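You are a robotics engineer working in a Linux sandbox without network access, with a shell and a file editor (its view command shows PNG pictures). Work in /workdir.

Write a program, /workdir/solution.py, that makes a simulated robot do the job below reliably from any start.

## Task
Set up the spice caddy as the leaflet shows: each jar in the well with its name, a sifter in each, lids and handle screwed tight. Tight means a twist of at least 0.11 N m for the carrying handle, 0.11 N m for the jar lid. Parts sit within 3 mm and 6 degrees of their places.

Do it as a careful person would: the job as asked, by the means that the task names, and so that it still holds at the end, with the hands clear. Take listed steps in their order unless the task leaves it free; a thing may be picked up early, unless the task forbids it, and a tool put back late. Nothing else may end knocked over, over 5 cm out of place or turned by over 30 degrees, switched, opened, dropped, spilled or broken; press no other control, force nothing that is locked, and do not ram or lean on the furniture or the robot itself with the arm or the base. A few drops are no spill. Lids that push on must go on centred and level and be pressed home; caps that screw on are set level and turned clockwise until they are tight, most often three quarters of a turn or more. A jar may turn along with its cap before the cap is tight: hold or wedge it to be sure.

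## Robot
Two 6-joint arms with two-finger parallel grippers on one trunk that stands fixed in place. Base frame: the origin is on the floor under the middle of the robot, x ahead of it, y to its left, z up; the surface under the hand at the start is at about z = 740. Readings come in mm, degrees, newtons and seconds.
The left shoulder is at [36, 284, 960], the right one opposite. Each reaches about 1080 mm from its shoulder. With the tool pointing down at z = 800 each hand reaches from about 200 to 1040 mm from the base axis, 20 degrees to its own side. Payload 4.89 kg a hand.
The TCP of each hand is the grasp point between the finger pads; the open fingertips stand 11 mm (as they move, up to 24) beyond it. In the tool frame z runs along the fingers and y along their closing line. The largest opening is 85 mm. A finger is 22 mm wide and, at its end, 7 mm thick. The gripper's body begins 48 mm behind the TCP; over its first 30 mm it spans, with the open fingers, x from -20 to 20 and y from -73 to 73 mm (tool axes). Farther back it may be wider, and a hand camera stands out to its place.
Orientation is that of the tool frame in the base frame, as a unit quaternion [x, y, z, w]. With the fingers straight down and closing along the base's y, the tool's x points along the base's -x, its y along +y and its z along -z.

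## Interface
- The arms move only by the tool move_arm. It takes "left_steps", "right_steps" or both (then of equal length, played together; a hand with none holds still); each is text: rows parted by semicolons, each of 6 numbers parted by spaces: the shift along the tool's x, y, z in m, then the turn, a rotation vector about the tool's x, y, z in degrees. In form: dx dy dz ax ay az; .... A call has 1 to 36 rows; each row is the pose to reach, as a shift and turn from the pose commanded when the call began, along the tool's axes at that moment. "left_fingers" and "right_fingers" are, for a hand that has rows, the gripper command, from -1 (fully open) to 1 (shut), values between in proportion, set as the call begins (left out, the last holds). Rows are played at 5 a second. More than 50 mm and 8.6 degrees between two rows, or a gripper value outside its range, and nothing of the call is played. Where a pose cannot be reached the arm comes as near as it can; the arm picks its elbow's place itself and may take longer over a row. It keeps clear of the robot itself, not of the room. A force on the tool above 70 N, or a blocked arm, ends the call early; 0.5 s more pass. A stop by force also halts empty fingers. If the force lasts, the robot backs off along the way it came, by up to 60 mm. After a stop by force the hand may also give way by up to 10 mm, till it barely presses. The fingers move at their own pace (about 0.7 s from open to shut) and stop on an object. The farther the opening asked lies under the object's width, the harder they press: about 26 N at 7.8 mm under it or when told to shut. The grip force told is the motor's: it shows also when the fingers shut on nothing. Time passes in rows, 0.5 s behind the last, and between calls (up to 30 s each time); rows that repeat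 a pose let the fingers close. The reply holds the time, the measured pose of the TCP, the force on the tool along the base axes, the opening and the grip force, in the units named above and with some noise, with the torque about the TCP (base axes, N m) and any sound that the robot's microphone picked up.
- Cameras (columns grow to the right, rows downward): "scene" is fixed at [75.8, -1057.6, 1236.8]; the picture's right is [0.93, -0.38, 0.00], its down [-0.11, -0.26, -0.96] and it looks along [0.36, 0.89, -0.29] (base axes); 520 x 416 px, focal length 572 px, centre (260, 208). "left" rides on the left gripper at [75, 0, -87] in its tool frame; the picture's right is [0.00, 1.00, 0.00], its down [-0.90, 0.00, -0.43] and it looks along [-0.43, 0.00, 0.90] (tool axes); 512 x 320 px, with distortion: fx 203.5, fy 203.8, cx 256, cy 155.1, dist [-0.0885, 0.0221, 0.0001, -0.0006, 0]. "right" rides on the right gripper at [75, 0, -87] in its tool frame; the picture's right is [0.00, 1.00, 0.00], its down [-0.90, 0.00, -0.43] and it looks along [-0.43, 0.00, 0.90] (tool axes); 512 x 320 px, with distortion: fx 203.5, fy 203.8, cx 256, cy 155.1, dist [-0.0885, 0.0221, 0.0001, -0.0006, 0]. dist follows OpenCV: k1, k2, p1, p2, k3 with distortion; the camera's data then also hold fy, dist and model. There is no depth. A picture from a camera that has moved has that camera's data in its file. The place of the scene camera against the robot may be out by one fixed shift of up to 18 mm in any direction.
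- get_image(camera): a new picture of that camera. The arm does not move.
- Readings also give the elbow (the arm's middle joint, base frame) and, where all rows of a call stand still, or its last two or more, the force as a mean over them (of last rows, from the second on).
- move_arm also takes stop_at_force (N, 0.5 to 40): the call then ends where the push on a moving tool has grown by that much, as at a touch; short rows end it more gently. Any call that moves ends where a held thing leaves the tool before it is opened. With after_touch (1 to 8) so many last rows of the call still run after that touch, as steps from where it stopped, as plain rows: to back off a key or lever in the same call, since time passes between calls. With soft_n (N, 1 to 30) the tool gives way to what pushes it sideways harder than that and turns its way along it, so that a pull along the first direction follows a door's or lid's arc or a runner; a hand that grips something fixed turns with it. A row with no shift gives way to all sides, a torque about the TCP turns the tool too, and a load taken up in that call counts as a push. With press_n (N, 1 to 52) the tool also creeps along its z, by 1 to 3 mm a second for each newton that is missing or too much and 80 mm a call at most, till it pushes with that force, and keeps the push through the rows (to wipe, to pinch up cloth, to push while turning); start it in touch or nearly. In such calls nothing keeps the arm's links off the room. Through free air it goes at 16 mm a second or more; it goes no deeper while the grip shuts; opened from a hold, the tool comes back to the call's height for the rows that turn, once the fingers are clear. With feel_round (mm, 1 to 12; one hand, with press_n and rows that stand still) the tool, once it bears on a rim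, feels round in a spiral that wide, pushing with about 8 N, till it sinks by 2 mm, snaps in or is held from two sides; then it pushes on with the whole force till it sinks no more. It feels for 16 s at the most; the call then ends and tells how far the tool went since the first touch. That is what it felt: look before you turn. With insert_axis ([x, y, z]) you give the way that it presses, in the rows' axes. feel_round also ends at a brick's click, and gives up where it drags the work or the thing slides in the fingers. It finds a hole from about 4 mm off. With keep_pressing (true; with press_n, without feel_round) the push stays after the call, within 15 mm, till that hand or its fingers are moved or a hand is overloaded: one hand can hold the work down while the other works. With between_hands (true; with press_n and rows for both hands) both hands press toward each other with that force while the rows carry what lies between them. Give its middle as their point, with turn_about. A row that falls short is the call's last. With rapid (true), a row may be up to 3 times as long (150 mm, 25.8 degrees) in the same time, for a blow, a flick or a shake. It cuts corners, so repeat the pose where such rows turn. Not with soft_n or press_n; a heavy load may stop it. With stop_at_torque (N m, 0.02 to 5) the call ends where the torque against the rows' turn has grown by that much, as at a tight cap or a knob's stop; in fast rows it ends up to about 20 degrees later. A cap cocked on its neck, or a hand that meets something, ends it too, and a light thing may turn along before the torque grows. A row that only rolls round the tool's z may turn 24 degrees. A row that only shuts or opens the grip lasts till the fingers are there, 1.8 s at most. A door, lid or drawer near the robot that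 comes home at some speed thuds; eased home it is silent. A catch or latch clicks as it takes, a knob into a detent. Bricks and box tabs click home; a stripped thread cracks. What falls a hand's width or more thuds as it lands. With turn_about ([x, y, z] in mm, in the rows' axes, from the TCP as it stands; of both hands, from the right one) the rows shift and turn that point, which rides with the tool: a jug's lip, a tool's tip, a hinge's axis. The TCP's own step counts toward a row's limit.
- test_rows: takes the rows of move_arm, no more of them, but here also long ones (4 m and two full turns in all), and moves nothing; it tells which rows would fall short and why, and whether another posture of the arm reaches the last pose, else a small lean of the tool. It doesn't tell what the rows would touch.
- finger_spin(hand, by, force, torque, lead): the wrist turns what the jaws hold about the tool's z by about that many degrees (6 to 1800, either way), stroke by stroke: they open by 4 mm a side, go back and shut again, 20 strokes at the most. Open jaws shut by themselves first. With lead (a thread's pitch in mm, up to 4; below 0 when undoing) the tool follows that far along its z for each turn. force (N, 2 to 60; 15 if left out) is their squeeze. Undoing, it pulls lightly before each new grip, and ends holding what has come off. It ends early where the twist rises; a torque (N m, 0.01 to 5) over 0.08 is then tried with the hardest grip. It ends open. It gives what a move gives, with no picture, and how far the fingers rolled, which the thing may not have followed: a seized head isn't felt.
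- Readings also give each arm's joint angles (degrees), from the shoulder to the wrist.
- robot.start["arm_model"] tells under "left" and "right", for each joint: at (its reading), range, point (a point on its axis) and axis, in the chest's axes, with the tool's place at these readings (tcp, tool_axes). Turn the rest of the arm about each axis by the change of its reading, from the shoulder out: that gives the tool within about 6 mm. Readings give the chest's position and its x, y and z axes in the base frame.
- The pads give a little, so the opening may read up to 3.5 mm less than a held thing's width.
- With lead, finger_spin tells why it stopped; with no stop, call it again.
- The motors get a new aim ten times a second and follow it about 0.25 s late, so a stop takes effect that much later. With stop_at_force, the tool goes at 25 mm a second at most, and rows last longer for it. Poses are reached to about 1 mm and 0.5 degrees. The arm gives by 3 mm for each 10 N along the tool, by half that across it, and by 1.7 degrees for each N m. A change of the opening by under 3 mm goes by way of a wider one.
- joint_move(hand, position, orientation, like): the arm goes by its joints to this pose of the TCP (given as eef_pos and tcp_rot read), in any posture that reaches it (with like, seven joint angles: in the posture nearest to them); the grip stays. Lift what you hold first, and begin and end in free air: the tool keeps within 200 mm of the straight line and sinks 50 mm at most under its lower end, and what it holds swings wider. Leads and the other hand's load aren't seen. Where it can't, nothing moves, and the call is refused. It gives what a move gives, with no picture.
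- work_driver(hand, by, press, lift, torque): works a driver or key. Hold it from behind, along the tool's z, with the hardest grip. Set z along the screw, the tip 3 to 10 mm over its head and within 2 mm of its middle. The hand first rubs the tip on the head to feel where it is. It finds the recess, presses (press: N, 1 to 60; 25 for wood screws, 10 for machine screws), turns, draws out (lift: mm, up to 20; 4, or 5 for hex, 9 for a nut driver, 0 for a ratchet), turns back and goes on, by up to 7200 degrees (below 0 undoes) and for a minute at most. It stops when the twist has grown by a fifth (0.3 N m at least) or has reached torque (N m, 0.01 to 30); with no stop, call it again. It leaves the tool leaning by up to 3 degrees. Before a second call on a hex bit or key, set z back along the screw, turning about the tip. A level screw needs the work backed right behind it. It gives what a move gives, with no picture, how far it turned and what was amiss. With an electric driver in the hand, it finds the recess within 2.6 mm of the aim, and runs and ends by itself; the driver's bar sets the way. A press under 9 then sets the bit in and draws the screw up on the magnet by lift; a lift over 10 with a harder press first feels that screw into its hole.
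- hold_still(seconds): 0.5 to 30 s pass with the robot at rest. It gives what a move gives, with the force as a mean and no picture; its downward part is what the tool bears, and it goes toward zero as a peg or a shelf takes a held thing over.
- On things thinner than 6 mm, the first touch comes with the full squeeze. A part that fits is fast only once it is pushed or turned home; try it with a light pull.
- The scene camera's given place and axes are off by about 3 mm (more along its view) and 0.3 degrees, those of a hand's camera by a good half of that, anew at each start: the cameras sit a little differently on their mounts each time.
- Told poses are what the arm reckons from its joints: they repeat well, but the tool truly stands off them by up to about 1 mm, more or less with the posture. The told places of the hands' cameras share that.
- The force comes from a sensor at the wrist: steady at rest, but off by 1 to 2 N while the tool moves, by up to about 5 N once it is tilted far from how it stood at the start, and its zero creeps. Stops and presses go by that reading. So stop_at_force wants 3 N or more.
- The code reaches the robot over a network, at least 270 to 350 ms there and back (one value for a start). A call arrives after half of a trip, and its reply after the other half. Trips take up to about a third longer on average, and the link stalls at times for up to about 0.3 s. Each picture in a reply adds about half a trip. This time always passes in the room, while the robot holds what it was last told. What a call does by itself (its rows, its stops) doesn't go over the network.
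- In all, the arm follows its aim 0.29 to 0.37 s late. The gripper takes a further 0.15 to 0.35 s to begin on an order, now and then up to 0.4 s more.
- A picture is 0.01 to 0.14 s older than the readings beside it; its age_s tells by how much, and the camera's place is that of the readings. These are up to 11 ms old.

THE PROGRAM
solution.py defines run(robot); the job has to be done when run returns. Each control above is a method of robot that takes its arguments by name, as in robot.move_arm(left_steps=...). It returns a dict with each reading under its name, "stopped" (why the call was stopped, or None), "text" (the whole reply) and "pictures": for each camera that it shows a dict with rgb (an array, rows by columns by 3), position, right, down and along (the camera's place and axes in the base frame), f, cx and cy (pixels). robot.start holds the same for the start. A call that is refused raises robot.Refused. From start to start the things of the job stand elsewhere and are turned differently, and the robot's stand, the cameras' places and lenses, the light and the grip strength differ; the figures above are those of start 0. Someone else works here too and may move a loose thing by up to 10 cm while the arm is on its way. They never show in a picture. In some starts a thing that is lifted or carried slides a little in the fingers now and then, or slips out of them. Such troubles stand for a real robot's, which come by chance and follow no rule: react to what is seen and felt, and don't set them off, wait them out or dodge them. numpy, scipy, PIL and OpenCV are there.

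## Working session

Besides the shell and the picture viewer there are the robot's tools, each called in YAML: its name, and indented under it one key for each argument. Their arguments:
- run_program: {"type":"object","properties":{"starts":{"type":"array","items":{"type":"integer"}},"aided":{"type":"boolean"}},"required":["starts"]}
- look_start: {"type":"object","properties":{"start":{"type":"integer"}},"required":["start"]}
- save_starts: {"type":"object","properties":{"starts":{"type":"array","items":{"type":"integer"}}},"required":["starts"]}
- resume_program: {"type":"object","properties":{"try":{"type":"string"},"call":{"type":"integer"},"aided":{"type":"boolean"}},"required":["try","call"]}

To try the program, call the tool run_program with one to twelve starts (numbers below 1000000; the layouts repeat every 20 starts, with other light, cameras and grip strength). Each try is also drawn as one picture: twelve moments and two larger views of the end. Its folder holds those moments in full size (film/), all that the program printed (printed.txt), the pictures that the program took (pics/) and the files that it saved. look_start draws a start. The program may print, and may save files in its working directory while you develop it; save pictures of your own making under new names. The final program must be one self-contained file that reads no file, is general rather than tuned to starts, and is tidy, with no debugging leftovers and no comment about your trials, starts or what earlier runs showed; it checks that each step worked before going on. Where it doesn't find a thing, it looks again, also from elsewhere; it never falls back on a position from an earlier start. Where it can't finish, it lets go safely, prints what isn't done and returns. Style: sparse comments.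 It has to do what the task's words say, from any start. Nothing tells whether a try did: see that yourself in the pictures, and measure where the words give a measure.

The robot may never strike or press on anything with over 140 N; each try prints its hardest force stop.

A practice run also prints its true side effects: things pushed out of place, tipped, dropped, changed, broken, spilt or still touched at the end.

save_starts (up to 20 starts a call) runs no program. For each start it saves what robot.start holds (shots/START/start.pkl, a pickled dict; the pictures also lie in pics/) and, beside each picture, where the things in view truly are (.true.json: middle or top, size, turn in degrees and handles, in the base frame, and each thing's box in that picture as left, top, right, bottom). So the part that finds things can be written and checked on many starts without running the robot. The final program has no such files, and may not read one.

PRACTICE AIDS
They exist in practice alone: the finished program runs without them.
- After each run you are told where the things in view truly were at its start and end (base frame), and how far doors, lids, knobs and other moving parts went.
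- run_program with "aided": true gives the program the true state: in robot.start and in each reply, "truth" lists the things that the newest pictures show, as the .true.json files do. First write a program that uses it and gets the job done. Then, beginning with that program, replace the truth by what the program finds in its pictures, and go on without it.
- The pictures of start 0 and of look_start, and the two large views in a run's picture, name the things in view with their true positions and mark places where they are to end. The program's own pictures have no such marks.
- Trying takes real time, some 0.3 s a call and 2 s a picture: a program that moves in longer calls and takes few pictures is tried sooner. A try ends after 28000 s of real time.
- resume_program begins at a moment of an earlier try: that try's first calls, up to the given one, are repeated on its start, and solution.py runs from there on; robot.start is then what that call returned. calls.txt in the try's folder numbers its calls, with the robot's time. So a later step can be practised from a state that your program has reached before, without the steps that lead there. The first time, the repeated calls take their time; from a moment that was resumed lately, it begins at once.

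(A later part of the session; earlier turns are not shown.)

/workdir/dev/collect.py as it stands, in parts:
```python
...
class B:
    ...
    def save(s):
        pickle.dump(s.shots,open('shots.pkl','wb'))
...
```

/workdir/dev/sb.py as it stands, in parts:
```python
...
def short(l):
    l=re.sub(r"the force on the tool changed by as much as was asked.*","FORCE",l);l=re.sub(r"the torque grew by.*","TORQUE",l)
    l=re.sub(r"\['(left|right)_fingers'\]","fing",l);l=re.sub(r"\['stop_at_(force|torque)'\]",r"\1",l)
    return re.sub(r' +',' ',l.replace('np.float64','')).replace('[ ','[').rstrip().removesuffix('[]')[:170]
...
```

```bash
cd /workdir; sed -n 1875,2130p solution.py
```

```text
    # ------------------------------------------------------------ screwing

    @staticmethod
    def turning_pose(hand, part, roll):
        return hand.posed(part.centre + part.axis * grip_height(part), -part.axis, roll)

    def free_rolls(self, hand, part, surroundings):
        """The widest span of the last joint in which the hand is clear at a seated part."""
        rolls = np.arange(-165, 166, 5)
        poses = [self.turning_pose(hand, part, roll) for roll in rolls]
        free = [hand.reaches(pose) and self.clearance(hand, pose, [2 * part.radius + 10], surroundings) > 3 for pose in poses]
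        spans = [[roll for roll, _ in run] for is_free, run in itertools.groupby(zip(rolls, free), key=second) if is_free]
        outward = part.centre - self.world.caddy.centre
        return max(spans, default=[], key=lambda span: len(span) + 4 * (
            self.turning_pose(hand, part, np.mean(span))[:2, 0] @ outward[:2] > 0))

    def plan_hold(self, parts):
        """The hand that turns the parts, and a pose in which the other presses on the caddy's far end."""
        world, options = self.world, []
        for turner in self.hands:
            holder = self.other(turner)
            poses = [self.turning_pose(turner, part, 0) for part in parts]
            if not all(turner.reaches(pose) for pose in poses):
                continue
            sweep = [cylinder(80, -180, 0), cylinder(105, -200, -75)]
            busy = [solid.placed(pose) for pose in poses for solid in sweep]
            busy += [solid for pose in poses for d in (0, 80) for solid in turner.solids(backed(pose, d))]
            for end in (-1, 1):
                if any(part.seat[0, 3] * end > 20 for part in parts):
                    continue
                stack = world.stack_at(126 * end)
                spot = (126 * end, 0, max(thing.seat[2, 3] + thing.top for thing in stack)) if stack else (155 * end, 0, 0)
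                spot = apply(world.caddy.pose, spot)
                ground, things, _ = self.surroundings(holder, but=[world.caddy, *stack])
                for angle, lean in itertools.product(range(0, 360, 30), (25, 40)):
                    rotation = turn(UP * angle) @ turn((0, lean, 0)) @ DOWN
                    pose = pose_of(spot - rotation @ (-8, 0, tip_depth(0) - 0.5), rotation)
                    if holder.reaches(pose) and holder.reaches(shifted(pose, UP * 150)):
                        clear = self.clearance(holder, pose, [0], (ground, things, world.walls[:2] + busy))
                        options.append((abs(holder.roll_of(pose)) / 30 + lean / 10 - min(clear, 35), clear, turner, pose))
        if not options or min(options, key=first)[1] < 0:
            raise Problem("the caddy cannot be held")
        return min(options, key=first)[2:]

    def hold_caddy(self, parts):
        """Presses the caddy down with one hand. Returns the other."""
        caddy = self.world.caddy
        turner, pose = self.plan_hold(parts)
        holder, relative = self.other(turner), inverse(caddy.pose) @ pose
        self.engage(holder)
        self.hover(holder, lambda: shifted(caddy.pose @ relative, UP * 50), 0)
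        pose = caddy.pose @ relative
        holder.move(shifted(pose, UP * 8), settle=1, step=25)
        self.holder = holder
        if not holder.feel(shifted(pose, UP * -16), 6.0, 3.0):
            raise Problem("the caddy was not felt under the fingers")
        holder.call(np.zeros((6, 6)), press_n=15, keep_pressing=True, insert_axis=[float(v) for v in -holder.pose[2, :3]])
        return turner

    def let_go_of_caddy(self):
        holder, self.holder = self.holder, None
        if holder:
            turner = self.other(holder)
            if self.route(turner, self.rest_pose(turner)):
                self.park(turner)
            holder.pose = holder.measured()
            holder.move(shifted(holder.pose, UP * 16), step=3)
            holder.move(backed(shifted(holder.pose, UP * 20), 40))

    def stroke(self, hand, part, span, angle, **options):
        """Grips a seated part, turns it by up to that angle and lets go. Tells whether the twist stopped it."""
        opening = 2 * part.radius + 10
        angle = float(np.clip(angle, span[0] - span[-1], span[-1] - span[0]))
        roll = hand.roll_of(hand.pose)
        back = roll - np.clip(roll, span[0] + max(angle, 0), span[-1] + min(angle, 0))
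        if abs(back) > 1:
            hand.roll(back)
        hand.close_on(part, opening)
        angle, stopped = hand.roll(angle, pitch=PITCH[part.kind], **options)
        part.turned += angle
        hand.set_fingers(opening)
        return stopped

    def reach_round(self, hand, part, roll, opening):
        """Brings the open fingers down round a seated part."""
        self.hover(hand, lambda: backed(self.turning_pose(hand, part, roll), GRIP_DEPTH[part.kind] + 45), opening)
        goal = self.turning_pose(hand, part, roll)
        hand.move(backed(goal, GRIP_DEPTH[part.kind] + 5))
        if hand.feel(goal, 6.0) > 2.5:
            raise Problem(f"the fingers met something beside the {part.name}")

    def screw(self, hand, part):
        """Turns fast along most of the thread, then slowly until the twist is reached twice at one angle."""
        world, full = self.world, THREAD_TURN[part.kind]

        def free_span():
            span = self.free_rolls(hand, part, self.surroundings(hand, world.stack_at(part.seat[0, 3]), self.other(hand).pose))
            if len(span) < 6:
                raise Problem(f"there is no room to turn the {part.name}")
            return span

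        span = free_span()
        across = [roll for roll in span if abs(self.turning_pose(hand, part, roll)[:3, 0] @ world.caddy.pose[:3, 1]) > 0.95]
        entry = min(across, key=abs) if across else np.mean(span)
        self.reach_round(hand, part, entry, 2 * part.radius + 10)
        span = free_span()
        stopped, stops = False, [-np.inf]
        while not stopped and part.turned < full - 35:
            stopped = self.stroke(hand, part, span, full - 30 - part.turned, step=16, stop_at_torque=0.13)
        while part.turned < full + 200 and (len(stops) < 2 or stops[-1] - stops[-2] > 15):
            if self.stroke(hand, part, span, 50 if len(stops) < 2 else 24, step=1.5, stop_at_torque=TIGHTENING_TORQUE):
                stops.append(part.turned)
        part.tight = full - 150 < part.turned < full + 200
        while not part.tight and part.turned > -60:
            self.stroke(hand, part, span, -70 - part.turned, step=16)
        part.seat[2, 3] = SET_HEIGHT[part.kind] - part.tight * PITCH[part.kind] * full / 360
        if abs(entry - hand.roll_of(hand.pose)) > 1:
            hand.roll(hand.roll_of(hand.pose) - entry)
        hand.move(hand.eased(backed(hand.pose, GRIP_DEPTH[part.kind] + 45)), settle=2, step=30)
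        view = hand.look()
        world.track_caddy(view)
        if not part.tight:
            part.seat, part.turned = None, 0.0
            raise Problem(f"the {part.name} did not run down its thread")

    def tighten(self, parts):
        turner = self.hold_caddy(parts)
        for part in parts:
            self.in_work = part
            self.screw(turner, part)
        self.let_go_of_caddy()

    def steady_caddy(self):
        """Lifts the caddy a little way by its handle if it stands where it could tip over."""
        self.stand_checked = True
        world, handle, place = self.world, self.world.handle, self.world.steady_place()
        if place is None:
            return
        hand, opening = self.nearer_hand(handle.centre), 2 * handle.radius + 16
        roll = max(range(-90, 91, 10), key=lambda roll: abs(self.turning_pose(hand, handle, roll)[:3, 0] @ place[:3, 1]))
        self.engage(hand)
        self.reach_round(hand, handle, roll, opening)
        hand.close_on(handle, opening)
        goal = place @ inverse(world.caddy.pose) @ hand.pose
        try:
            hand.move(shifted(hand.pose, UP * 18), shifted(goal, UP * 18), step=8)
            hand.feel(shifted(goal, UP * -2), 6.0, 3.0)
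            world.set_caddy(place)
        finally:
            hand.set_fingers(opening)
        self.hover(hand, lambda: backed(self.turning_pose(hand, handle, roll), GRIP_DEPTH["handle"] + 45))

    # ------------------------------------------------------------ the steps

    def recover(self):
        """Brings the hands clear and empty after a step went wrong."""
        for hand in self.hands:
            if hand is not self.holder and hand.pose[2, 3] < 1000:
                hand.pose = hand.measured()
                ways = [hand.eased(backed(shifted(hand.pose, UP * rise), 50 - rise)) for rise in (0, 25, 50)]
                ways.append(shifted(hand.pose, 60 * unit((self.rest_pose(hand) - hand.pose)[:3, 3])))
                large = self.surroundings(hand, other_at=self.other(hand).pose)[2]
                ways.sort(key=lambda way: -min(self.clearance(hand, way, [hand.width], ([], [], large)), 5))
                hand.move(next(filter(hand.can_follow, ways), ways[0]), step=20)
        self.let_go_of_caddy()
        for hand in self.hands:
            if hand.held:
                self.put_aside(hand)

    def look_again(self):
        """Finds out what became of the part in work. After several failures it is left to a new survey."""
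        part, self.in_work = self.in_work, None
        if part and not part.turned:
            place, part.fell_at = part.fell_at if part.pose is None else part.centre, None
            part.seat, part.failures = None, part.failures + 1
            if place is None or part.failures % 3 == 0:
                part.pose = None
            else:
                self.inspect(part, place)

    def open_steps(self):
        """What is still to do, in the leaflet's order: words, method and its arguments."""
        world = self.world

        def on(jar, kind):
            return [part for part in world.stack_at(WELLS[jar.spice]) if part.kind == kind]

        if world.handle.seat is None:
            yield "set the handle on its stud", self.fit_in, [world.handle]
        if not world.handle.tight:
            yield "tighten the handle", self.tighten, [world.handle]
        if world.handle.tight and not self.stand_checked:
            yield "stand the caddy firmly", self.steady_caddy
        inner_first = sorted(world.jars, key=lambda jar: abs(WELLS[jar.spice]))
        for jar in inner_first:
            if jar.seat is None:
                yield f"put the {jar.name} in its well", self.fit_in, [jar], jar
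        for jar in inner_first:
            if not on(jar, "sifter"):
                yield f"put a sifter in the {jar.name}", self.fit_in, world.sifters, jar
        for pair in (world.jars[1::-1], world.jars[2:]):
            for jar in pair:
                if not on(jar, "lid"):
                    yield f"set a lid on the {jar.name}", self.fit_in, world.lids, jar
            for jar in pair:
                if not any(lid.tight for lid in on(jar, "lid")):
                    loose = [lid for each in pair for lid in on(each, "lid") if not lid.tight]
                    yield f"tighten the lid of the {jar.name}", self.tighten, loose

    def work(self):
        setbacks, upset = collections.Counter(), False
        while step := next(self.open_steps(), None):
            words, method, *arguments = step
            try:
                if upset:
                    self.recover()
                    self.look_again()
                    upset = False
                    continue
                method(*arguments)
                self.in_work = None
                for hand in self.hands:
                    hand.guard = {}
            except (Problem, self.robot.Refused) as problem:
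                print(f"Setback: {problem}.")
                upset = True
                setbacks[words] += 1
                if setbacks[words] >= 10:
                    return

    def set_down_here(self, hand):
        """Lets go of a part for which no better spot was found, on whatever is under it."""
        if hand.held:
            hand.feel(shifted(hand.pose, UP * (TABLE_Z - hand.pose[2, 3])))
            self.release(hand)
            hand.move(backed(hand.pose, 70), step=25)

    def withdraw(self):
        for method, *arguments in ((self.recover,), *itertools.product((self.set_down_here, self.engage), self.hands)):
            try:
                method(*arguments)
            except (Problem, self.robot.Refused) as problem:
                print(f"Setback: {problem}.")


def run(robot):
    job = Job(robot)
    job.work()
    job.withdraw()
    left = [step[0] for step in job.open_steps()]
    print(f"Not done: {'; '.join(left)}." if left else "The spice caddy is set up.")
```

run_program:
  starts: [152,153,154,155,156,157,158,159,161,163,166,167]

```text
start 152: the program ran to its end; ended at 1016 s after 475 calls; force stops 0; side effects: none; picture: runs/033_start152/film.png
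truly, at the start (base frame, mm): spice caddy middle [521.0, 104.0, 771.0], turned -138.0 degrees; paprika jar middle [548.0, 294.0, 802.0], turned 152.0 degrees; sifter insert middle [679.0, 428.0, 759.0], turned 146.0 degrees; chives jar middle [927.0, -173.0, 762.0], turned 161.0 degrees; sifter insert middle [620.0, 496.0, 753.0], turned 167.0 degrees; garlic jar middle [765.0, 411.0, 802.0], turned -136.0 degrees; sifter insert middle [678.0, 272.0, 759.0], turned 7.0 degrees; pepper jar middle [788.0, 155.0, 802.0], turned 150.0 degrees; sifter insert middle [763.0, 494.0, 754.0], turned -48.0 degrees; carrying handle middle [672.0, -74.0, 827.0], turned 159.0 degrees; jar lid middle [570.0, -74.0, 764.0], turned 115.0 degrees; jar lid middle [666.0, -156.0, 764.0], turned 107.0 degrees; jar lid middle [746.0, -249.0, 759.0], turned -132.0 degrees; jar lid middle [518.0, -188.0, 752.0], turned 165.0 degrees; short walnut board middle [685.0, 125.0, 752.0], turned -90.0 degrees
truly, at the end (base frame, mm): spice caddy middle [519.0, 105.0, 771.0], turned -138.0 degrees; paprika jar middle [610.0, 189.0, 813.0], turned 131.0 degrees; chives jar middle [555.0, 140.0, 810.0], turned -50.0 degrees; garlic jar middle [478.0, 70.0, 805.0], turned -139.0 degrees; pepper jar middle [424.0, 21.0, 802.0], turned 130.0 degrees; carrying handle middle [514.0, 105.0, 859.0], turned 86.0 degrees; jar lid middle [421.0, 21.0, 851.0], turned -21.0 degrees; jar lid middle [553.0, 140.0, 858.0], turned -128.0 degrees; jar lid middle [607.0, 189.0, 862.0], turned 141.0 degrees; jar lid middle [475.0, 70.0, 854.0], turned 72.0 degrees
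The spice caddy is set up.

start 153: the program ran to its end; ended at 953 s after 440 calls; force stops 0; side effects: none; picture: runs/033_start153/film.png
truly, at the start (base frame, mm): spice caddy middle [486.0, 94.0, 772.0], turned 48.0 degrees; paprika jar middle [812.0, -172.0, 790.0], turned -46.0 degrees; sifter insert middle [694.0, 79.0, 759.0], turned 168.0 degrees; chives jar middle [684.0, 154.0, 802.0], turned -137.0 degrees; sifter insert middle [648.0, 347.0, 759.0], turned 132.0 degrees; garlic jar middle [670.0, 229.0, 802.0], turned -147.0 degrees; sifter insert middle [483.0, 394.0, 754.0], turned 52.0 degrees; pepper jar middle [748.0, 353.0, 802.0], turned -21.0 degrees; sifter insert middle [566.0, 426.0, 759.0], turned -156.0 degrees; carrying handle middle [599.0, -113.0, 827.0], turned -91.0 degrees; jar lid middle [487.0, -235.0, 759.0], turned 65.0 degrees; jar lid middle [687.0, -272.0, 758.0], turned 154.0 degrees; jar lid middle [746.0, -17.0, 764.0], turned 44.0 degrees; jar lid middle [538.0, -160.0, 764.0], turned -73.0 degrees; short walnut board middle [635.0, 107.0, 752.0], turned -89.0 degrees; spice caddy leaflet middle [903.0, 169.0, 873.0], turned -87.0 degrees
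truly, at the end (base frame, mm): spice caddy middle [483.0, 93.0, 772.0], turned 48.0 degrees; paprika jar middle [396.0, -1.0, 803.0], turned -133.0 degrees; chives jar middle [446.0, 54.0, 806.0], turned -43.0 degrees; garlic jar middle [515.0, 131.0, 810.0], turned 137.0 degrees; pepper jar middle [564.0, 186.0, 814.0], turned -42.0 degrees; carrying handle middle [478.0, 92.0, 859.0], turned -143.0 degrees; jar lid middle [393.0, -1.0, 851.0], turned -53.0 degrees; jar lid middle [443.0, 54.0, 855.0], turned 167.0 degrees; jar lid middle [561.0, 186.0, 862.0], turned -143.0 degrees; jar lid middle [512.0, 131.0, 859.0], turned 59.0 degrees
The spice caddy is set up.

start 154: the program ran to its end; ended at 1247 s after 496 calls; force stops 0; side effects: none; picture: runs/033_start154/film.png
truly, at the start (base frame, mm): spice caddy middle [489.0, 66.0, 772.0], turned -156.0 degrees; paprika jar middle [703.0, -88.0, 802.0], turned 88.0 degrees; sifter insert middle [533.0, 212.0, 759.0], turned -80.0 degrees; chives jar middle [516.0, -211.0, 802.0], turned 7.0 degrees; sifter insert middle [570.0, 362.0, 759.0], turned 135.0 degrees; garlic jar middle [750.0, 185.0, 802.0], turned 70.0 degrees; sifter insert middle [712.0, 348.0, 759.0], turned -156.0 degrees; pepper jar middle [619.0, -101.0, 802.0], turned 165.0 degrees; sifter insert middle [496.0, 275.0, 759.0], turned -71.0 degrees; carrying handle middle [787.0, -241.0, 815.0], turned -11.0 degrees; jar lid middle [730.0, -316.0, 764.0], turned 164.0 degrees; jar lid middle [481.0, -102.0, 759.0], turned 145.0 degrees; jar lid middle [485.0, -277.0, 760.0], turned -165.0 degrees; jar lid middle [637.0, -323.0, 764.0], turned -170.0 degrees; short walnut board middle [635.0, 25.0, 752.0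], turned -90.0 degrees; spice caddy leaflet middle [901.0, 47.0, 873.0], turned -91.0 degrees
truly, at the end (base frame, mm): spice caddy middle [487.0, 66.0, 772.0], turned -156.0 degrees; paprika jar middle [599.0, 117.0, 815.0], turned -158.0 degrees; chives jar middle [532.0, 87.0, 811.0], turned -158.0 degrees; garlic jar middle [437.0, 45.0, 806.0], turned 113.0 degrees; pepper jar middle [370.0, 16.0, 802.0], turned -67.0 degrees; carrying handle middle [482.0, 66.0, 860.0], turned 94.0 degrees; jar lid middle [367.0, 16.0, 851.0], turned 143.0 degrees; jar lid middle [529.0, 87.0, 860.0], turned -109.0 degrees; jar lid middle [597.0, 117.0, 864.0], turned -84.0 degrees; jar lid middle [434.0, 45.0, 855.0], turned 132.0 degrees
Setback: the garlic jar slipped out of the fingers.
Setback: the sifter slipped out of the fingers.
Setback: the lid slipped out of the fingers.
The spice caddy is set up.

start 155: the program ran to its end; ended at 945 s after 435 calls; force stops 0; side effects: none; picture: runs/033_start155/film.png
truly, at the start (base frame, mm): spice caddy middle [602.0, 46.0, 773.0], turned -117.0 degrees; paprika jar middle [855.0, -14.0, 802.0], turned -45.0 degrees; sifter insert middle [744.0, 395.0, 753.0], turned 66.0 degrees; chives jar middle [846.0, -174.0, 802.0], turned -93.0 degrees; sifter insert middle [614.0, 364.0, 759.0], turned 123.0 degrees; garlic jar middle [637.0, 264.0, 802.0], turned -163.0 degrees; sifter insert middle [569.0, 284.0, 747.0], turned -152.0 degrees; pepper jar middle [822.0, 158.0, 802.0], turned -103.0 degrees; sifter insert middle [770.0, 334.0, 759.0], turned -117.0 degrees; carrying handle middle [743.0, -243.0, 827.0], turned -104.0 degrees; jar lid middle [773.0, -3.0, 764.0], turned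 119.0 degrees; jar lid middle [687.0, -369.0, 752.0], turned -125.0 degrees; jar lid middle [659.0, -181.0, 764.0], turned 0.0 degrees; jar lid middle [920.0, -245.0, 752.0], turned -31.0 degrees; short walnut board middle [735.0, 25.0, 752.0], turned -90.0 degrees
truly, at the end (base frame, mm): spice caddy middle [597.0, 47.0, 773.0], turned -116.0 degrees; paprika jar middle [649.0, 160.0, 814.0], turned -117.0 degrees; chives jar middle [617.0, 94.0, 811.0], turned 153.0 degrees; garlic jar middle [571.0, 0.0, 807.0], turned -117.0 degrees; pepper jar middle [540.0, -66.0, 804.0], turned -116.0 degrees; carrying handle middle [590.0, 47.0, 860.0], turned -127.0 degrees; jar lid middle [536.0, -66.0, 853.0], turned 7.0 degrees; jar lid middle [567.0, 0.0, 856.0], turned -108.0 degrees; jar lid middle [613.0, 94.0, 860.0], turned 147.0 degrees; jar lid middle [645.0, 160.0, 863.0], turned 172.0 degrees
The spice caddy is set up.

start 156: the program ran to its end; ended at 1003 s after 469 calls; force stops 0; side effects: none; picture: runs/033_start156/film.png
truly, at the start (base frame, mm): spice caddy middle [475.0, 30.0, 771.0], turned 176.0 degrees; paprika jar middle [737.0, 90.0, 802.0], turned 79.0 degrees; sifter insert middle [695.0, 237.0, 759.0], turned 91.0 degrees; chives jar middle [546.0, -412.0, 790.0], turned 89.0 degrees; sifter insert middle [500.0, 214.0, 759.0], turned -115.0 degrees; garlic jar middle [701.0, 153.0, 802.0], turned -96.0 degrees; sifter insert middle [499.0, 344.0, 754.0], turned -132.0 degrees; pepper jar middle [461.0, -109.0, 790.0], turned 41.0 degrees; sifter insert middle [558.0, 125.0, 759.0], turned 34.0 degrees; carrying handle middle [816.0, -283.0, 815.0], turned 60.0 degrees; jar lid middle [571.0,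 -308.0, 764.0], turned 171.0 degrees; jar lid middle [696.0, -358.0, 764.0], turned 134.0 degrees; jar lid middle [699.0, -15.0, 764.0], turned 52.0 degrees; jar lid middle [608.0, -133.0, 764.0], turned 107.0 degrees; green napkin middle [724.0, -760.0, 757.0], its own corners [[808.0, -819.0, 743.0], [739.0, -771.0, 740.0], [624.0, -687.0, 741.0], [725.0, -809.0, 780.0]], 19% lying open
truly, at the end (base frame, mm): spice caddy middle [474.0, 30.0, 771.0], turned 176.0 degrees; paprika jar middle [597.0, 22.0, 814.0], turned -5.0 degrees; chives jar middle [523.0, 26.0, 810.0], turned -95.0 degrees; garlic jar middle [419.0, 33.0, 805.0], turned -5.0 degrees; pepper jar middle [346.0, 38.0, 801.0], turned 85.0 degrees; carrying handle middle [469.0, 30.0, 859.0], turned 140.0 degrees; jar lid middle [344.0, 38.0, 850.0], turned 125.0 degrees; jar lid middle [417.0, 33.0, 854.0], turned 39.0 degrees; jar lid middle [594.0, 22.0, 863.0], turned 37.0 degrees; jar lid middle [521.0, 26.0, 859.0], turned 147.0 degrees
The spice caddy is set up.

start 157: the program ran to its end; ended at 1507 s after 578 calls; force stops 0; side effects: none; picture: runs/033_start157/film.png
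truly, at the start (base frame, mm): spice caddy middle [552.0, 147.0, 775.0], turned -96.0 degrees; paprika jar middle [793.0, 155.0, 802.0], turned 127.0 degrees; sifter insert middle [650.0, 517.0, 747.0], turned 55.0 degrees; chives jar middle [669.0, 75.0, 802.0], turned -17.0 degrees; sifter insert middle [683.0, 323.0, 759.0], turned 3.0 degrees; garlic jar middle [694.0, 222.0, 802.0], turned -173.0 degrees; sifter insert middle [808.0, 286.0, 759.0], turned 130.0 degrees; pepper jar middle [778.0, 384.0, 802.0], turned 50.0 degrees; sifter insert middle [585.0, 501.0, 750.0], turned -79.0 degrees; carrying handle middle [653.0, 146.0, 827.0], turned 73.0 degrees; jar lid middle [654.0, -29.0, 764.0], turned -79.0 degrees; jar lid middle [762.0, -188.0, 764.0], turned 78.0 degrees; jar lid middle [787.0, -102.0, 764.0], turned -142.0 degrees; jar lid middle [599.0, -147.0, 764.0], turned 57.0 degrees; short walnut board middle [685.0, 125.0, 752.0], turned -90.0 degrees
truly, at the end (base frame, mm): spice caddy middle [572.0, 147.0, 775.0], turned -90.0 degrees; paprika jar middle [572.0, 273.0, 812.0], turned 178.0 degrees; chives jar middle [572.0, 198.0, 812.0], turned 178.0 degrees; garlic jar middle [571.0, 94.0, 812.0], turned 178.0 degrees; pepper jar middle [571.0, 21.0, 812.0], turned -1.0 degrees; carrying handle middle [572.0, 147.0, 863.0], turned 34.0 degrees; jar lid middle [572.0, 273.0, 861.0], turned 126.0 degrees; jar lid middle [571.0, 21.0, 861.0], turned -9.0 degrees; jar lid middle [571.0, 94.0, 861.0], turned 170.0 degrees; jar lid middle [572.0, 198.0, 861.0], turned -129.0 degrees
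Setback: the garlic jar slipped out of the fingers.
Setback: the garlic jar slipped out of the fingers.
Setback: the garlic jar slipped out of the fingers.
Setback: the sifter was not gripped squarely.
Setback: the sifter slipped out of the fingers.
Setback: the left arm was stopped (stopped in row 1 (left hand): the held thing left the tool; the commanded pose is now the measured one).
The spice caddy is set up.

start 158: the program ran to its end; ended at 1074 s after 461 calls; force stops 0; side effects: none; picture: runs/033_start158/film.png
truly, at the start (base frame, mm): spice caddy middle [675.0, 125.0, 775.0], turned -90.0 degrees; paprika jar middle [854.0, -71.0, 802.0], turned 133.0 degrees; sifter insert middle [757.0, 130.0, 759.0], turned 98.0 degrees; chives jar middle [821.0, 146.0, 802.0], turned -9.0 degrees; sifter insert middle [843.0, 394.0, 759.0], turned -156.0 degrees; garlic jar middle [502.0, 402.0, 762.0], turned 176.0 degrees; sifter insert middle [635.0, 510.0, 747.0], turned -150.0 degrees; pepper jar middle [786.0, 223.0, 802.0], turned 71.0 degrees; sifter insert middle [627.0, 426.0, 759.0], turned 29.0 degrees; carrying handle middle [687.0, -68.0, 827.0], turned 96.0 degrees; jar lid middle [564.0, -40.0, 752.0], turned -174.0 degrees; jar lid middle [577.0, -178.0, 758.0], turned 40.0 degrees; jar lid middle [782.0, 39.0, 764.0], turned -167.0 degrees; jar lid middle [768.0, -205.0, 764.0], turned -136.0 degrees; short walnut board middle [735.0, 125.0, 752.0], turned -90.0 degrees
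truly, at the end (base frame, mm): spice caddy middle [676.0, 125.0, 775.0], turned -90.0 degrees; paprika jar middle [676.0, 251.0, 812.0], turned 179.0 degrees; chives jar middle [676.0, 177.0, 812.0], turned -91.0 degrees; garlic jar middle [676.0, 73.0, 812.0], turned -91.0 degrees; pepper jar middle [677.0, -1.0, 812.0], turned 90.0 degrees; carrying handle middle [676.0, 125.0, 863.0], turned 78.0 degrees; jar lid middle [676.0, 73.0, 861.0], turned 139.0 degrees; jar lid middle [676.0, 251.0, 861.0], turned -96.0 degrees; jar lid middle [676.0, 177.0, 861.0], turned -40.0 degrees; jar lid middle [677.0, -1.0, 861.0], turned 153.0 degrees
The spice caddy is set up.

start 159: the program ran to its end; ended at 1199 s after 501 calls; force stops 0; side effects: none; picture: runs/033_start159/film.png
truly, at the start (base frame, mm): spice caddy middle [545.0, -32.0, 773.0], turned 144.0 degrees; paprika jar middle [745.0, -70.0, 802.0], turned -90.0 degrees; sifter insert middle [571.0, 195.0, 759.0], turned -113.0 degrees; chives jar middle [767.0, -141.0, 802.0], turned -14.0 degrees; sifter insert middle [556.0, 297.0, 759.0], turned 71.0 degrees; garlic jar middle [779.0, 98.0, 802.0], turned 21.0 degrees; sifter insert middle [683.0, 139.0, 759.0], turned -115.0 degrees; pepper jar middle [699.0, 437.0, 762.0], turned -158.0 degrees; sifter insert middle [795.0, 189.0, 759.0], turned -161.0 degrees; carrying handle middle [761.0, -248.0, 827.0], turned -147.0 degrees; jar lid middle [556.0, -246.0, 764.0], turned 1.0 degrees; jar lid middle [533.0, -322.0, 760.0], turned 90.0 degrees; jar lid middle [598.0, -416.0, 752.0], turned 1.0 degrees; jar lid middle [806.0, 3.0, 764.0], turned -77.0 degrees; short walnut board middle [685.0, -25.0, 752.0],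 turned -90.0 degrees; spice caddy leaflet middle [954.0, 6.0, 873.0], turned -91.0 degrees
truly, at the end (base frame, mm): spice caddy middle [542.0, -34.0, 772.0], turned 142.0 degrees; paprika jar middle [639.0, -111.0, 815.0], turned -38.0 degrees; chives jar middle [581.0, -65.0, 811.0], turned 51.0 degrees; garlic jar middle [498.0, -2.0, 806.0], turned -39.0 degrees; pepper jar middle [440.0, 42.0, 802.0], turned -128.0 degrees; carrying handle middle [537.0, -34.0, 860.0], turned -100.0 degrees; jar lid middle [495.0, -2.0, 855.0], turned -134.0 degrees; jar lid middle [636.0, -111.0, 864.0], turned 70.0 degrees; jar lid middle [577.0, -65.0, 860.0], turned 97.0 degrees; jar lid middle [437.0, 42.0, 851.0], turned -140.0 degrees
Setback: the paprika jar slipped out of the fingers.
Setback: the sifter slipped out of the fingers.
Setback: the left arm was stopped (stopped in row 1 (left hand): the held thing left the tool; the commanded pose is now the measured one).
The spice caddy is set up.

start 161: the program ran to its end; ended at 993 s after 429 calls; force stops 0; side effects: none; picture: runs/033_start161/film.png
truly, at the start (base frame, mm): spice caddy middle [625.0, 75.0, 775.0], turned -90.0 degrees; paprika jar middle [657.0, 367.0, 802.0], turned -167.0 degrees; sifter insert middle [703.0, 427.0, 759.0], turned -101.0 degrees; chives jar middle [635.0, -131.0, 802.0], turned -127.0 degrees; sifter insert middle [770.0, 382.0, 759.0], turned -50.0 degrees; garlic jar middle [598.0, 287.0, 802.0], turned 18.0 degrees; sifter insert middle [614.0, 475.0, 747.0], turned 50.0 degrees; pepper jar middle [475.0, 44.0, 762.0], turned 168.0 degrees; sifter insert middle [790.0, 142.0, 759.0], turned 33.0 degrees; carrying handle middle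 [880.0, -191.0, 815.0], turned -66.0 degrees; jar lid middle [587.0, -308.0, 752.0], turned 135.0 degrees; jar lid middle [559.0, -197.0, 764.0], turned 178.0 degrees; jar lid middle [697.0, -298.0, 760.0], turned -147.0 degrees; jar lid middle [809.0, -94.0, 764.0], turned -97.0 degrees; short walnut board middle [685.0, 75.0, 752.0], turned -90.0 degrees; spice caddy leaflet middle [962.0, 71.0, 873.0], turned -90.0 degrees
truly, at the end (base frame, mm): spice caddy middle [626.0, 75.0, 775.0], turned -90.0 degrees; paprika jar middle [625.0, 201.0, 812.0], turned 179.0 degrees; chives jar middle [626.0, 127.0, 812.0], turned 88.0 degrees; garlic jar middle [626.0, 24.0, 812.0], turned 89.0 degrees; pepper jar middle [626.0, -51.0, 812.0], turned -90.0 degrees; carrying handle middle [626.0, 75.0, 863.0], turned -76.0 degrees; jar lid middle [626.0, 127.0, 861.0], turned 58.0 degrees; jar lid middle [626.0, -51.0, 861.0], turned 89.0 degrees; jar lid middle [625.0, 201.0, 861.0], turned 174.0 degrees; jar lid middle [626.0, 24.0, 861.0], turned -143.0 degrees
Setback: the sifter slipped out of the fingers.
The spice caddy is set up.

start 163: the program ran to its end; ended at 1157 s after 466 calls; force stops 0; side effects: none; picture: runs/033_start163/film.png
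truly, at the start (base frame, mm): spice caddy middle [544.0, -36.0, 772.0], turned 175.0 degrees; paprika jar middle [771.0, 183.0, 802.0], turned -9.0 degrees; sifter insert middle [750.0, 285.0, 759.0], turned 26.0 degrees; chives jar middle [806.0, -146.0, 802.0], turned -105.0 degrees; sifter insert middle [581.0, 297.0, 759.0], turned -179.0 degrees; garlic jar middle [579.0, 117.0, 802.0], turned 75.0 degrees; sifter insert middle [511.0, 122.0, 747.0], turned 160.0 degrees; pepper jar middle [625.0, -144.0, 802.0], turned -127.0 degrees; sifter insert middle [616.0, 357.0, 747.0], turned -114.0 degrees; carrying handle middle [515.0, -164.0, 815.0], turned -64.0 degrees; jar lid middle [668.0, -410.0, 752.0], turned 27.0 degrees; jar lid middle [705.0, -177.0, 764.0], turned -166.0 degrees; jar lid middle [513.0, -255.0, 752.0], turned -35.0 degrees; jar lid middle [525.0, -335.0, 758.0], turned -105.0 degrees; short walnut board middle [685.0, -25.0, 752.0], turned -90.0 degrees
truly, at the end (base frame, mm): spice caddy middle [543.0, -34.0, 772.0], turned 175.0 degrees; paprika jar middle [666.0, -46.0, 816.0], turned -97.0 degrees; chives jar middle [592.0, -39.0, 812.0], turned 83.0 degrees; garlic jar middle [489.0, -30.0, 806.0], turned 84.0 degrees; pepper jar middle [416.0, -23.0, 802.0], turned -97.0 degrees; carrying handle middle [538.0, -34.0, 860.0], turned 10.0 degrees; jar lid middle [590.0, -39.0, 861.0], turned 169.0 degrees; jar lid middle [486.0, -30.0, 855.0], turned 92.0 degrees; jar lid middle [413.0, -23.0, 850.0], turned -73.0 degrees; jar lid middle [663.0, -46.0, 865.0], turned -95.0 degrees
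Setback: the chives jar slipped out of the fingers.
Setback: the paprika jar slipped out of the fingers.
The spice caddy is set up.

start 166: the program ran to its end; ended at 1188 s after 505 calls; force stops 0; side effects: none; picture: runs/033_start166/film.png
truly, at the start (base frame, mm): spice caddy middle [523.0, 73.0, 771.0], turned -18.0 degrees; paprika jar middle [600.0, -280.0, 802.0], turned 104.0 degrees; sifter insert middle [566.0, 344.0, 753.0], turned -152.0 degrees; chives jar middle [814.0, -332.0, 802.0], turned 136.0 degrees; sifter insert middle [808.0, 203.0, 759.0], turned -113.0 degrees; garlic jar middle [589.0, -109.0, 802.0], turned -59.0 degrees; sifter insert middle [675.0, -102.0, 759.0], turned 163.0 degrees; pepper jar middle [772.0, 281.0, 802.0], turned -37.0 degrees; sifter insert middle [691.0, 319.0, 759.0], turned 113.0 degrees; carrying handle middle [812.0, 23.0, 827.0], turned 103.0 degrees; jar lid middle [526.0, -365.0, 758.0], turned -90.0 degrees; jar lid middle [685.0, -180.0, 764.0], turned -63.0 degrees; jar lid middle [715.0, -398.0, 760.0], turned -109.0 degrees; jar lid middle [769.0, -233.0, 764.0], turned -87.0 degrees; short walnut board middle [685.0, -25.0, 752.0], turned -90.0 degrees; spice caddy leaflet middle [952.0, -14.0, 873.0], turned -89.0 degrees
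truly, at the end (base frame, mm): spice caddy middle [521.0, 74.0, 771.0], turned -19.0 degrees; paprika jar middle [400.0, 115.0, 802.0], turned 160.0 degrees; chives jar middle [470.0, 91.0, 805.0], turned 160.0 degrees; garlic jar middle [568.0, 58.0, 810.0], turned 70.0 degrees; pepper jar middle [638.0, 33.0, 814.0], turned -109.0 degrees; carrying handle middle [517.0, 74.0, 859.0], turned 155.0 degrees; jar lid middle [566.0, 58.0, 859.0], turned -43.0 degrees; jar lid middle [467.0, 91.0, 854.0], turned -157.0 degrees; jar lid middle [635.0, 33.0, 863.0], turned -48.0 degrees; jar lid middle [397.0, 115.0, 850.0], turned -153.0 degrees
Setback: the lid was not gripped squarely.
Setback: the lid slipped out of the fingers.
Setback: the right arm was stopped (out of reach).
The spice caddy is set up.

start 167: the program ran to its end; ended at 1164 s after 491 calls; force stops 0; side effects: none; picture: runs/033_start167/film.png
truly, at the start (base frame, mm): spice caddy middle [540.0, 51.0, 772.0], turned -146.0 degrees; paprika jar middle [922.0, -220.0, 762.0], turned -163.0 degrees; sifter insert middle [520.0, 232.0, 747.0], turned -145.0 degrees; chives jar middle [805.0, 98.0, 802.0], turned 117.0 degrees; sifter insert middle [677.0, 282.0, 759.0], turned 79.0 degrees; garlic jar middle [636.0, 500.0, 762.0], turned -90.0 degrees; sifter insert middle [533.0, 417.0, 753.0], turned -119.0 degrees; pepper jar middle [620.0, 273.0, 802.0], turned -178.0 degrees; sifter insert middle [536.0, 307.0, 754.0], turned 96.0 degrees; carrying handle middle [551.0, -110.0, 827.0], turned 111.0 degrees; jar lid middle [709.0, -301.0, 759.0], turned 80.0 degrees; jar lid middle [601.0, -175.0, 764.0], turned 158.0 degrees; jar lid middle [766.0, -226.0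, 764.0], turned 144.0 degrees; jar lid middle [639.0, -251.0, 764.0], turned -174.0 degrees; short walnut board middle [685.0, 75.0, 752.0], turned -90.0 degrees
truly, at the end (base frame, mm): spice caddy middle [538.0, 51.0, 772.0], turned -147.0 degrees; paprika jar middle [641.0, 120.0, 815.0], turned -58.0 degrees; chives jar middle [579.0, 80.0, 811.0], turned -58.0 degrees; garlic jar middle [492.0, 23.0, 806.0], turned 122.0 degrees; pepper jar middle [431.0, -17.0, 802.0], turned 122.0 degrees; carrying handle middle [533.0, 51.0, 860.0], turned -150.0 degrees; jar lid middle [638.0, 120.0, 864.0], turned -168.0 degrees; jar lid middle [428.0, -17.0, 851.0], turned 134.0 degrees; jar lid middle [576.0, 80.0, 860.0], turned -125.0 degrees; jar lid middle [489.0, 23.0, 855.0], turned 134.0 degrees
The spice caddy is set up.
```

```bash
cd /workdir; cmp solution.py runs/033_start167/solution.py && echo "same file"; python3 - <<'E'
import numpy as np, glob
from PIL import Image
# caddy(x,y,z,yaw); paprika, chives, garlic, pepper (x,y,z,yaw); handle; lids in jar order
D={
140:"575 75 775 -90|575 201 812 179|575 127 812 -1|575 23 812 89|576 -51 812 90|575 75 863|575 201 861|575 127 861|575 23 861|576 -51 861",
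141:"626 75 775 -90|626 201 812 179|626 127 812 89|626 23 812 89|628 -51 812 -90|626 75 863|626 201 861|626 127 861|626 23 861|628 -51 861",
142:"514 31 771 19|393 -9 802 17|463 14 805 -163|561 48 810 -72|631 72 813 -161|510 31 859|391 -9 850|461 14 854|559 48 859|629 72 862",
143:"543 -34 772 174|666 -47 816 -97|592 -39 812 83|489 -29 806 83|416 -22 802 -97|538 -34 860|663 -47 865|589 -39 861|486 -29 855|413 -22 850",
144:"598 -17 773 -121|662 90 813 58|623 27 811 -33|568 -62 809 -33|531 -125 807 148|594 -17 861|659 90 862|621 27 860|566 -62 857|529 -125 856",
145:"576 76 775 -90|576 201 812 -91|576 128 812 -92|576 23 812 179|577 -50 812 179|576 76 863|576 201 861|576 128 861|576 23 861|577 -50 861",
146:"521 73 771 -18|400 112 802 160|470 89 805 161|568 57 810 161|638 34 814 -108|517 73 859|397 112 850|467 89 854|566 57 859|636 34 863",
147:"536 52 772 -147|640 120 815 122|578 79 811 -59|490 24 806 122|428 -16 802 121|531 52 860|637 120 863|575 79 860|487 24 855|425 -16 851",
148:"676 -26 775 -90|676 100 812 -1|676 26 812 -91|676 -78 812 -1|677 -152 812 0|676 -26 863|676 100 861|676 26 861|676 -78 861|677 -152 861",
149:"600 -29 775 93|607 -155 812 92|603 -80 812 2|598 23 812 92|595 97 812 3|600 -29 863|607 -155 861|603 -80 861|598 23 861|595 97 861",
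150:"626 -25 775 -90|626 101 812 89|625 27 812 89|626 -77 812 88|626 -150 812 -1|626 -25 863|626 101 861|625 27 861|626 -77 861|626 -150 861",
151:"626 76 775 -90|626 201 812 -91|626 128 812 178|626 23 812 89|626 -51 812 -91|626 76 863|626 201 861|626 128 861|626 23 861|626 -51 861",
152:"519 105 771 -138|610 189 813 131|555 140 810 -50|478 70 805 -139|424 21 802 130|514 105 859|607 189 862|553 140 858|475 70 854|421 21 851",
153:"483 93 772 48|396 -1 803 -133|446 54 806 -43|515 131 810 137|564 186 814 -42|478 92 859|393 -1 851|443 54 855|512 131 859|561 186 862",
154:"487 66 772 -156|599 117 815 -158|532 87 811 -158|437 45 806 113|370 16 802 -67|482 66 860|597 117 864|529 87 860|434 45 855|367 16 851",
155:"597 47 773 -116|649 160 814 -117|617 94 811 153|571 0 807 -117|540 -66 804 -116|590 47 860|645 160 863|613 94 860|567 0 856|536 -66 853",
156:"474 30 771 176|597 22 814 -5|523 26 810 -95|419 33 805 -5|346 38 801 85|469 30 859|594 22 863|521 26 859|417 33 854|344 38 850",
157:"572 147 775 -90|572 273 812 178|572 198 812 178|571 94 812 178|571 21 812 -1|572 147 863|572 273 861|572 198 861|571 94 861|571 21 861",
158:"676 125 775 -90|676 251 812 179|676 177 812 -91|676 73 812 -91|677 -1 812 90|676 125 863|676 251 861|676 177 861|676 73 861|677 -1 861",
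159:"542 -34 772 142|639 -111 815 -38|581 -65 811 51|498 -2 806 -39|440 42 802 -128|537 -34 860|636 -111 864|577 -65 860|495 -2 855|437 42 851",
161:"626 75 775 -90|625 201 812 179|626 127 812 88|626 24 812 89|626 -51 812 -90|626 75 863|625 201 861|626 127 861|626 24 861|626 -51 861",
163:"543 -34 772 175|666 -46 816 -97|592 -39 812 83|489 -30 806 84|416 -23 802 -97|538 -34 860|663 -46 865|590 -39 861|486 -30 855|413 -23 850",
166:"521 74 771 -19|400 115 802 160|470 91 805 160|568 58 810 70|638 33 814 -109|517 74 859|397 115 850|467 91 854|566 58 859|635 33 863",
167:"538 51 772 -147|641 120 815 -58|579 80 811 -58|492 23 806 122|431 -17 802 122|533 51 860|638 120 864|576 80 860|489 23 855|428 -17 851"}
for s,t in D.items():
    r=[np.array(list(map(float,p.split()))) for p in t.split('|')]
    c,yaw=r[0][:3],r[0][3]
    z=r[5]-c; hl=np.linalg.norm(z); z/=hl
    x=np.array([np.cos(np.radians(yaw)),np.sin(np.radians(yaw)),0]); x[2]=-(x@z)/z[2]; x/=np.linalg.norm(x)
    e=[np.linalg.norm(r[1+i][:3]-(c+w*x+37*z)) for i,w in enumerate((-126,-52,52,126))]
    a=[abs((r[1+i][3]-yaw+45)%90-45) for i in range(4)]
    l=[np.linalg.norm(r[6+i]-r[1+i][:3]-49*z) for i in range(4)]
    print(s,'jar mm %.1f deg %.0f  lid mm %.1f  handle height %.1f'%(max(e),max(a),max(l),hl))
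ims=[Image.open(sorted(glob.glob(f'runs/033_start{s}/film/11_*'))[0]).convert('RGB') for s in list(D)[12:]]
w,h=ims[0].size
o=Image.new('RGB',(w*4,h*3))
for i,m in enumerate(ims): o.paste(m,((i%4)*w,(i//4)*h))
o.save('pics/ends_033.png')
E
cat runs/03[23]_start*/printed.txt | sed -E 's/(paprika|chives|garlic|pepper) //; s/(left|right)//g' | sort | uniq -c; echo tries with slips: $(grep -lE "slipped|left the tool" runs/03[23]_start*/printed.txt | wc -l)
```

```text
same file
140 jar mm 1.0 deg 1  lid mm 0.0  handle height 88.0
141 jar mm 2.0 deg 1  lid mm 0.0  handle height 88.0
142 jar mm 1.2 deg 2  lid mm 1.0  handle height 88.1
143 jar mm 1.2 deg 1  lid mm 0.9  handle height 88.1
144 jar mm 1.6 deg 2  lid mm 1.0  handle height 88.1
145 jar mm 1.0 deg 2  lid mm 0.0  handle height 88.0
146 jar mm 1.2 deg 2  lid mm 1.2  handle height 88.1
147 jar mm 1.5 deg 2  lid mm 0.9  handle height 88.1
148 jar mm 1.0 deg 1  lid mm 0.0  handle height 88.0
149 jar mm 1.6 deg 1  lid mm 0.0  handle height 88.0
150 jar mm 1.0 deg 2  lid mm 0.0  handle height 88.0
151 jar mm 1.0 deg 2  lid mm 0.0  handle height 88.0
152 jar mm 0.9 deg 2  lid mm 1.2  handle height 88.1
153 jar mm 1.5 deg 1  lid mm 1.1  handle height 87.1
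154 jar mm 1.2 deg 2  lid mm 0.8  handle height 88.1
155 jar mm 1.9 deg 1  lid mm 0.2  handle height 87.3
156 jar mm 1.4 deg 1  lid mm 0.8  handle height 88.1
157 jar mm 1.4 deg 2  lid mm 0.0  handle height 88.0
158 jar mm 1.0 deg 1  lid mm 0.0  handle height 88.0
159 jar mm 2.1 deg 1  lid mm 1.2  handle height 88.1
161 jar mm 1.0 deg 2  lid mm 0.0  handle height 88.0
163 jar mm 1.1 deg 2  lid mm 0.9  handle height 88.1
166 jar mm 1.0 deg 1  lid mm 1.2  handle height 88.1
167 jar mm 1.3 deg 1  lid mm 0.2  handle height 88.1
      2 Setback: the  arm was stopped (out of reach).
      4 Setback: the  arm was stopped (stopped in row 1 ( hand): the held thing  the tool; the commanded pose is now the measured one).
     11 Setback: the jar slipped out of the fingers.
      2 Setback: the lid slipped out of the fingers.
      2 Setback: the lid was not gripped squarely.
      6 Setback: the sifter slipped out of the fingers.
      2 Setback: the sifter was not gripped squarely.
     24 The spice caddy is set up.
tries with slips: 10
```

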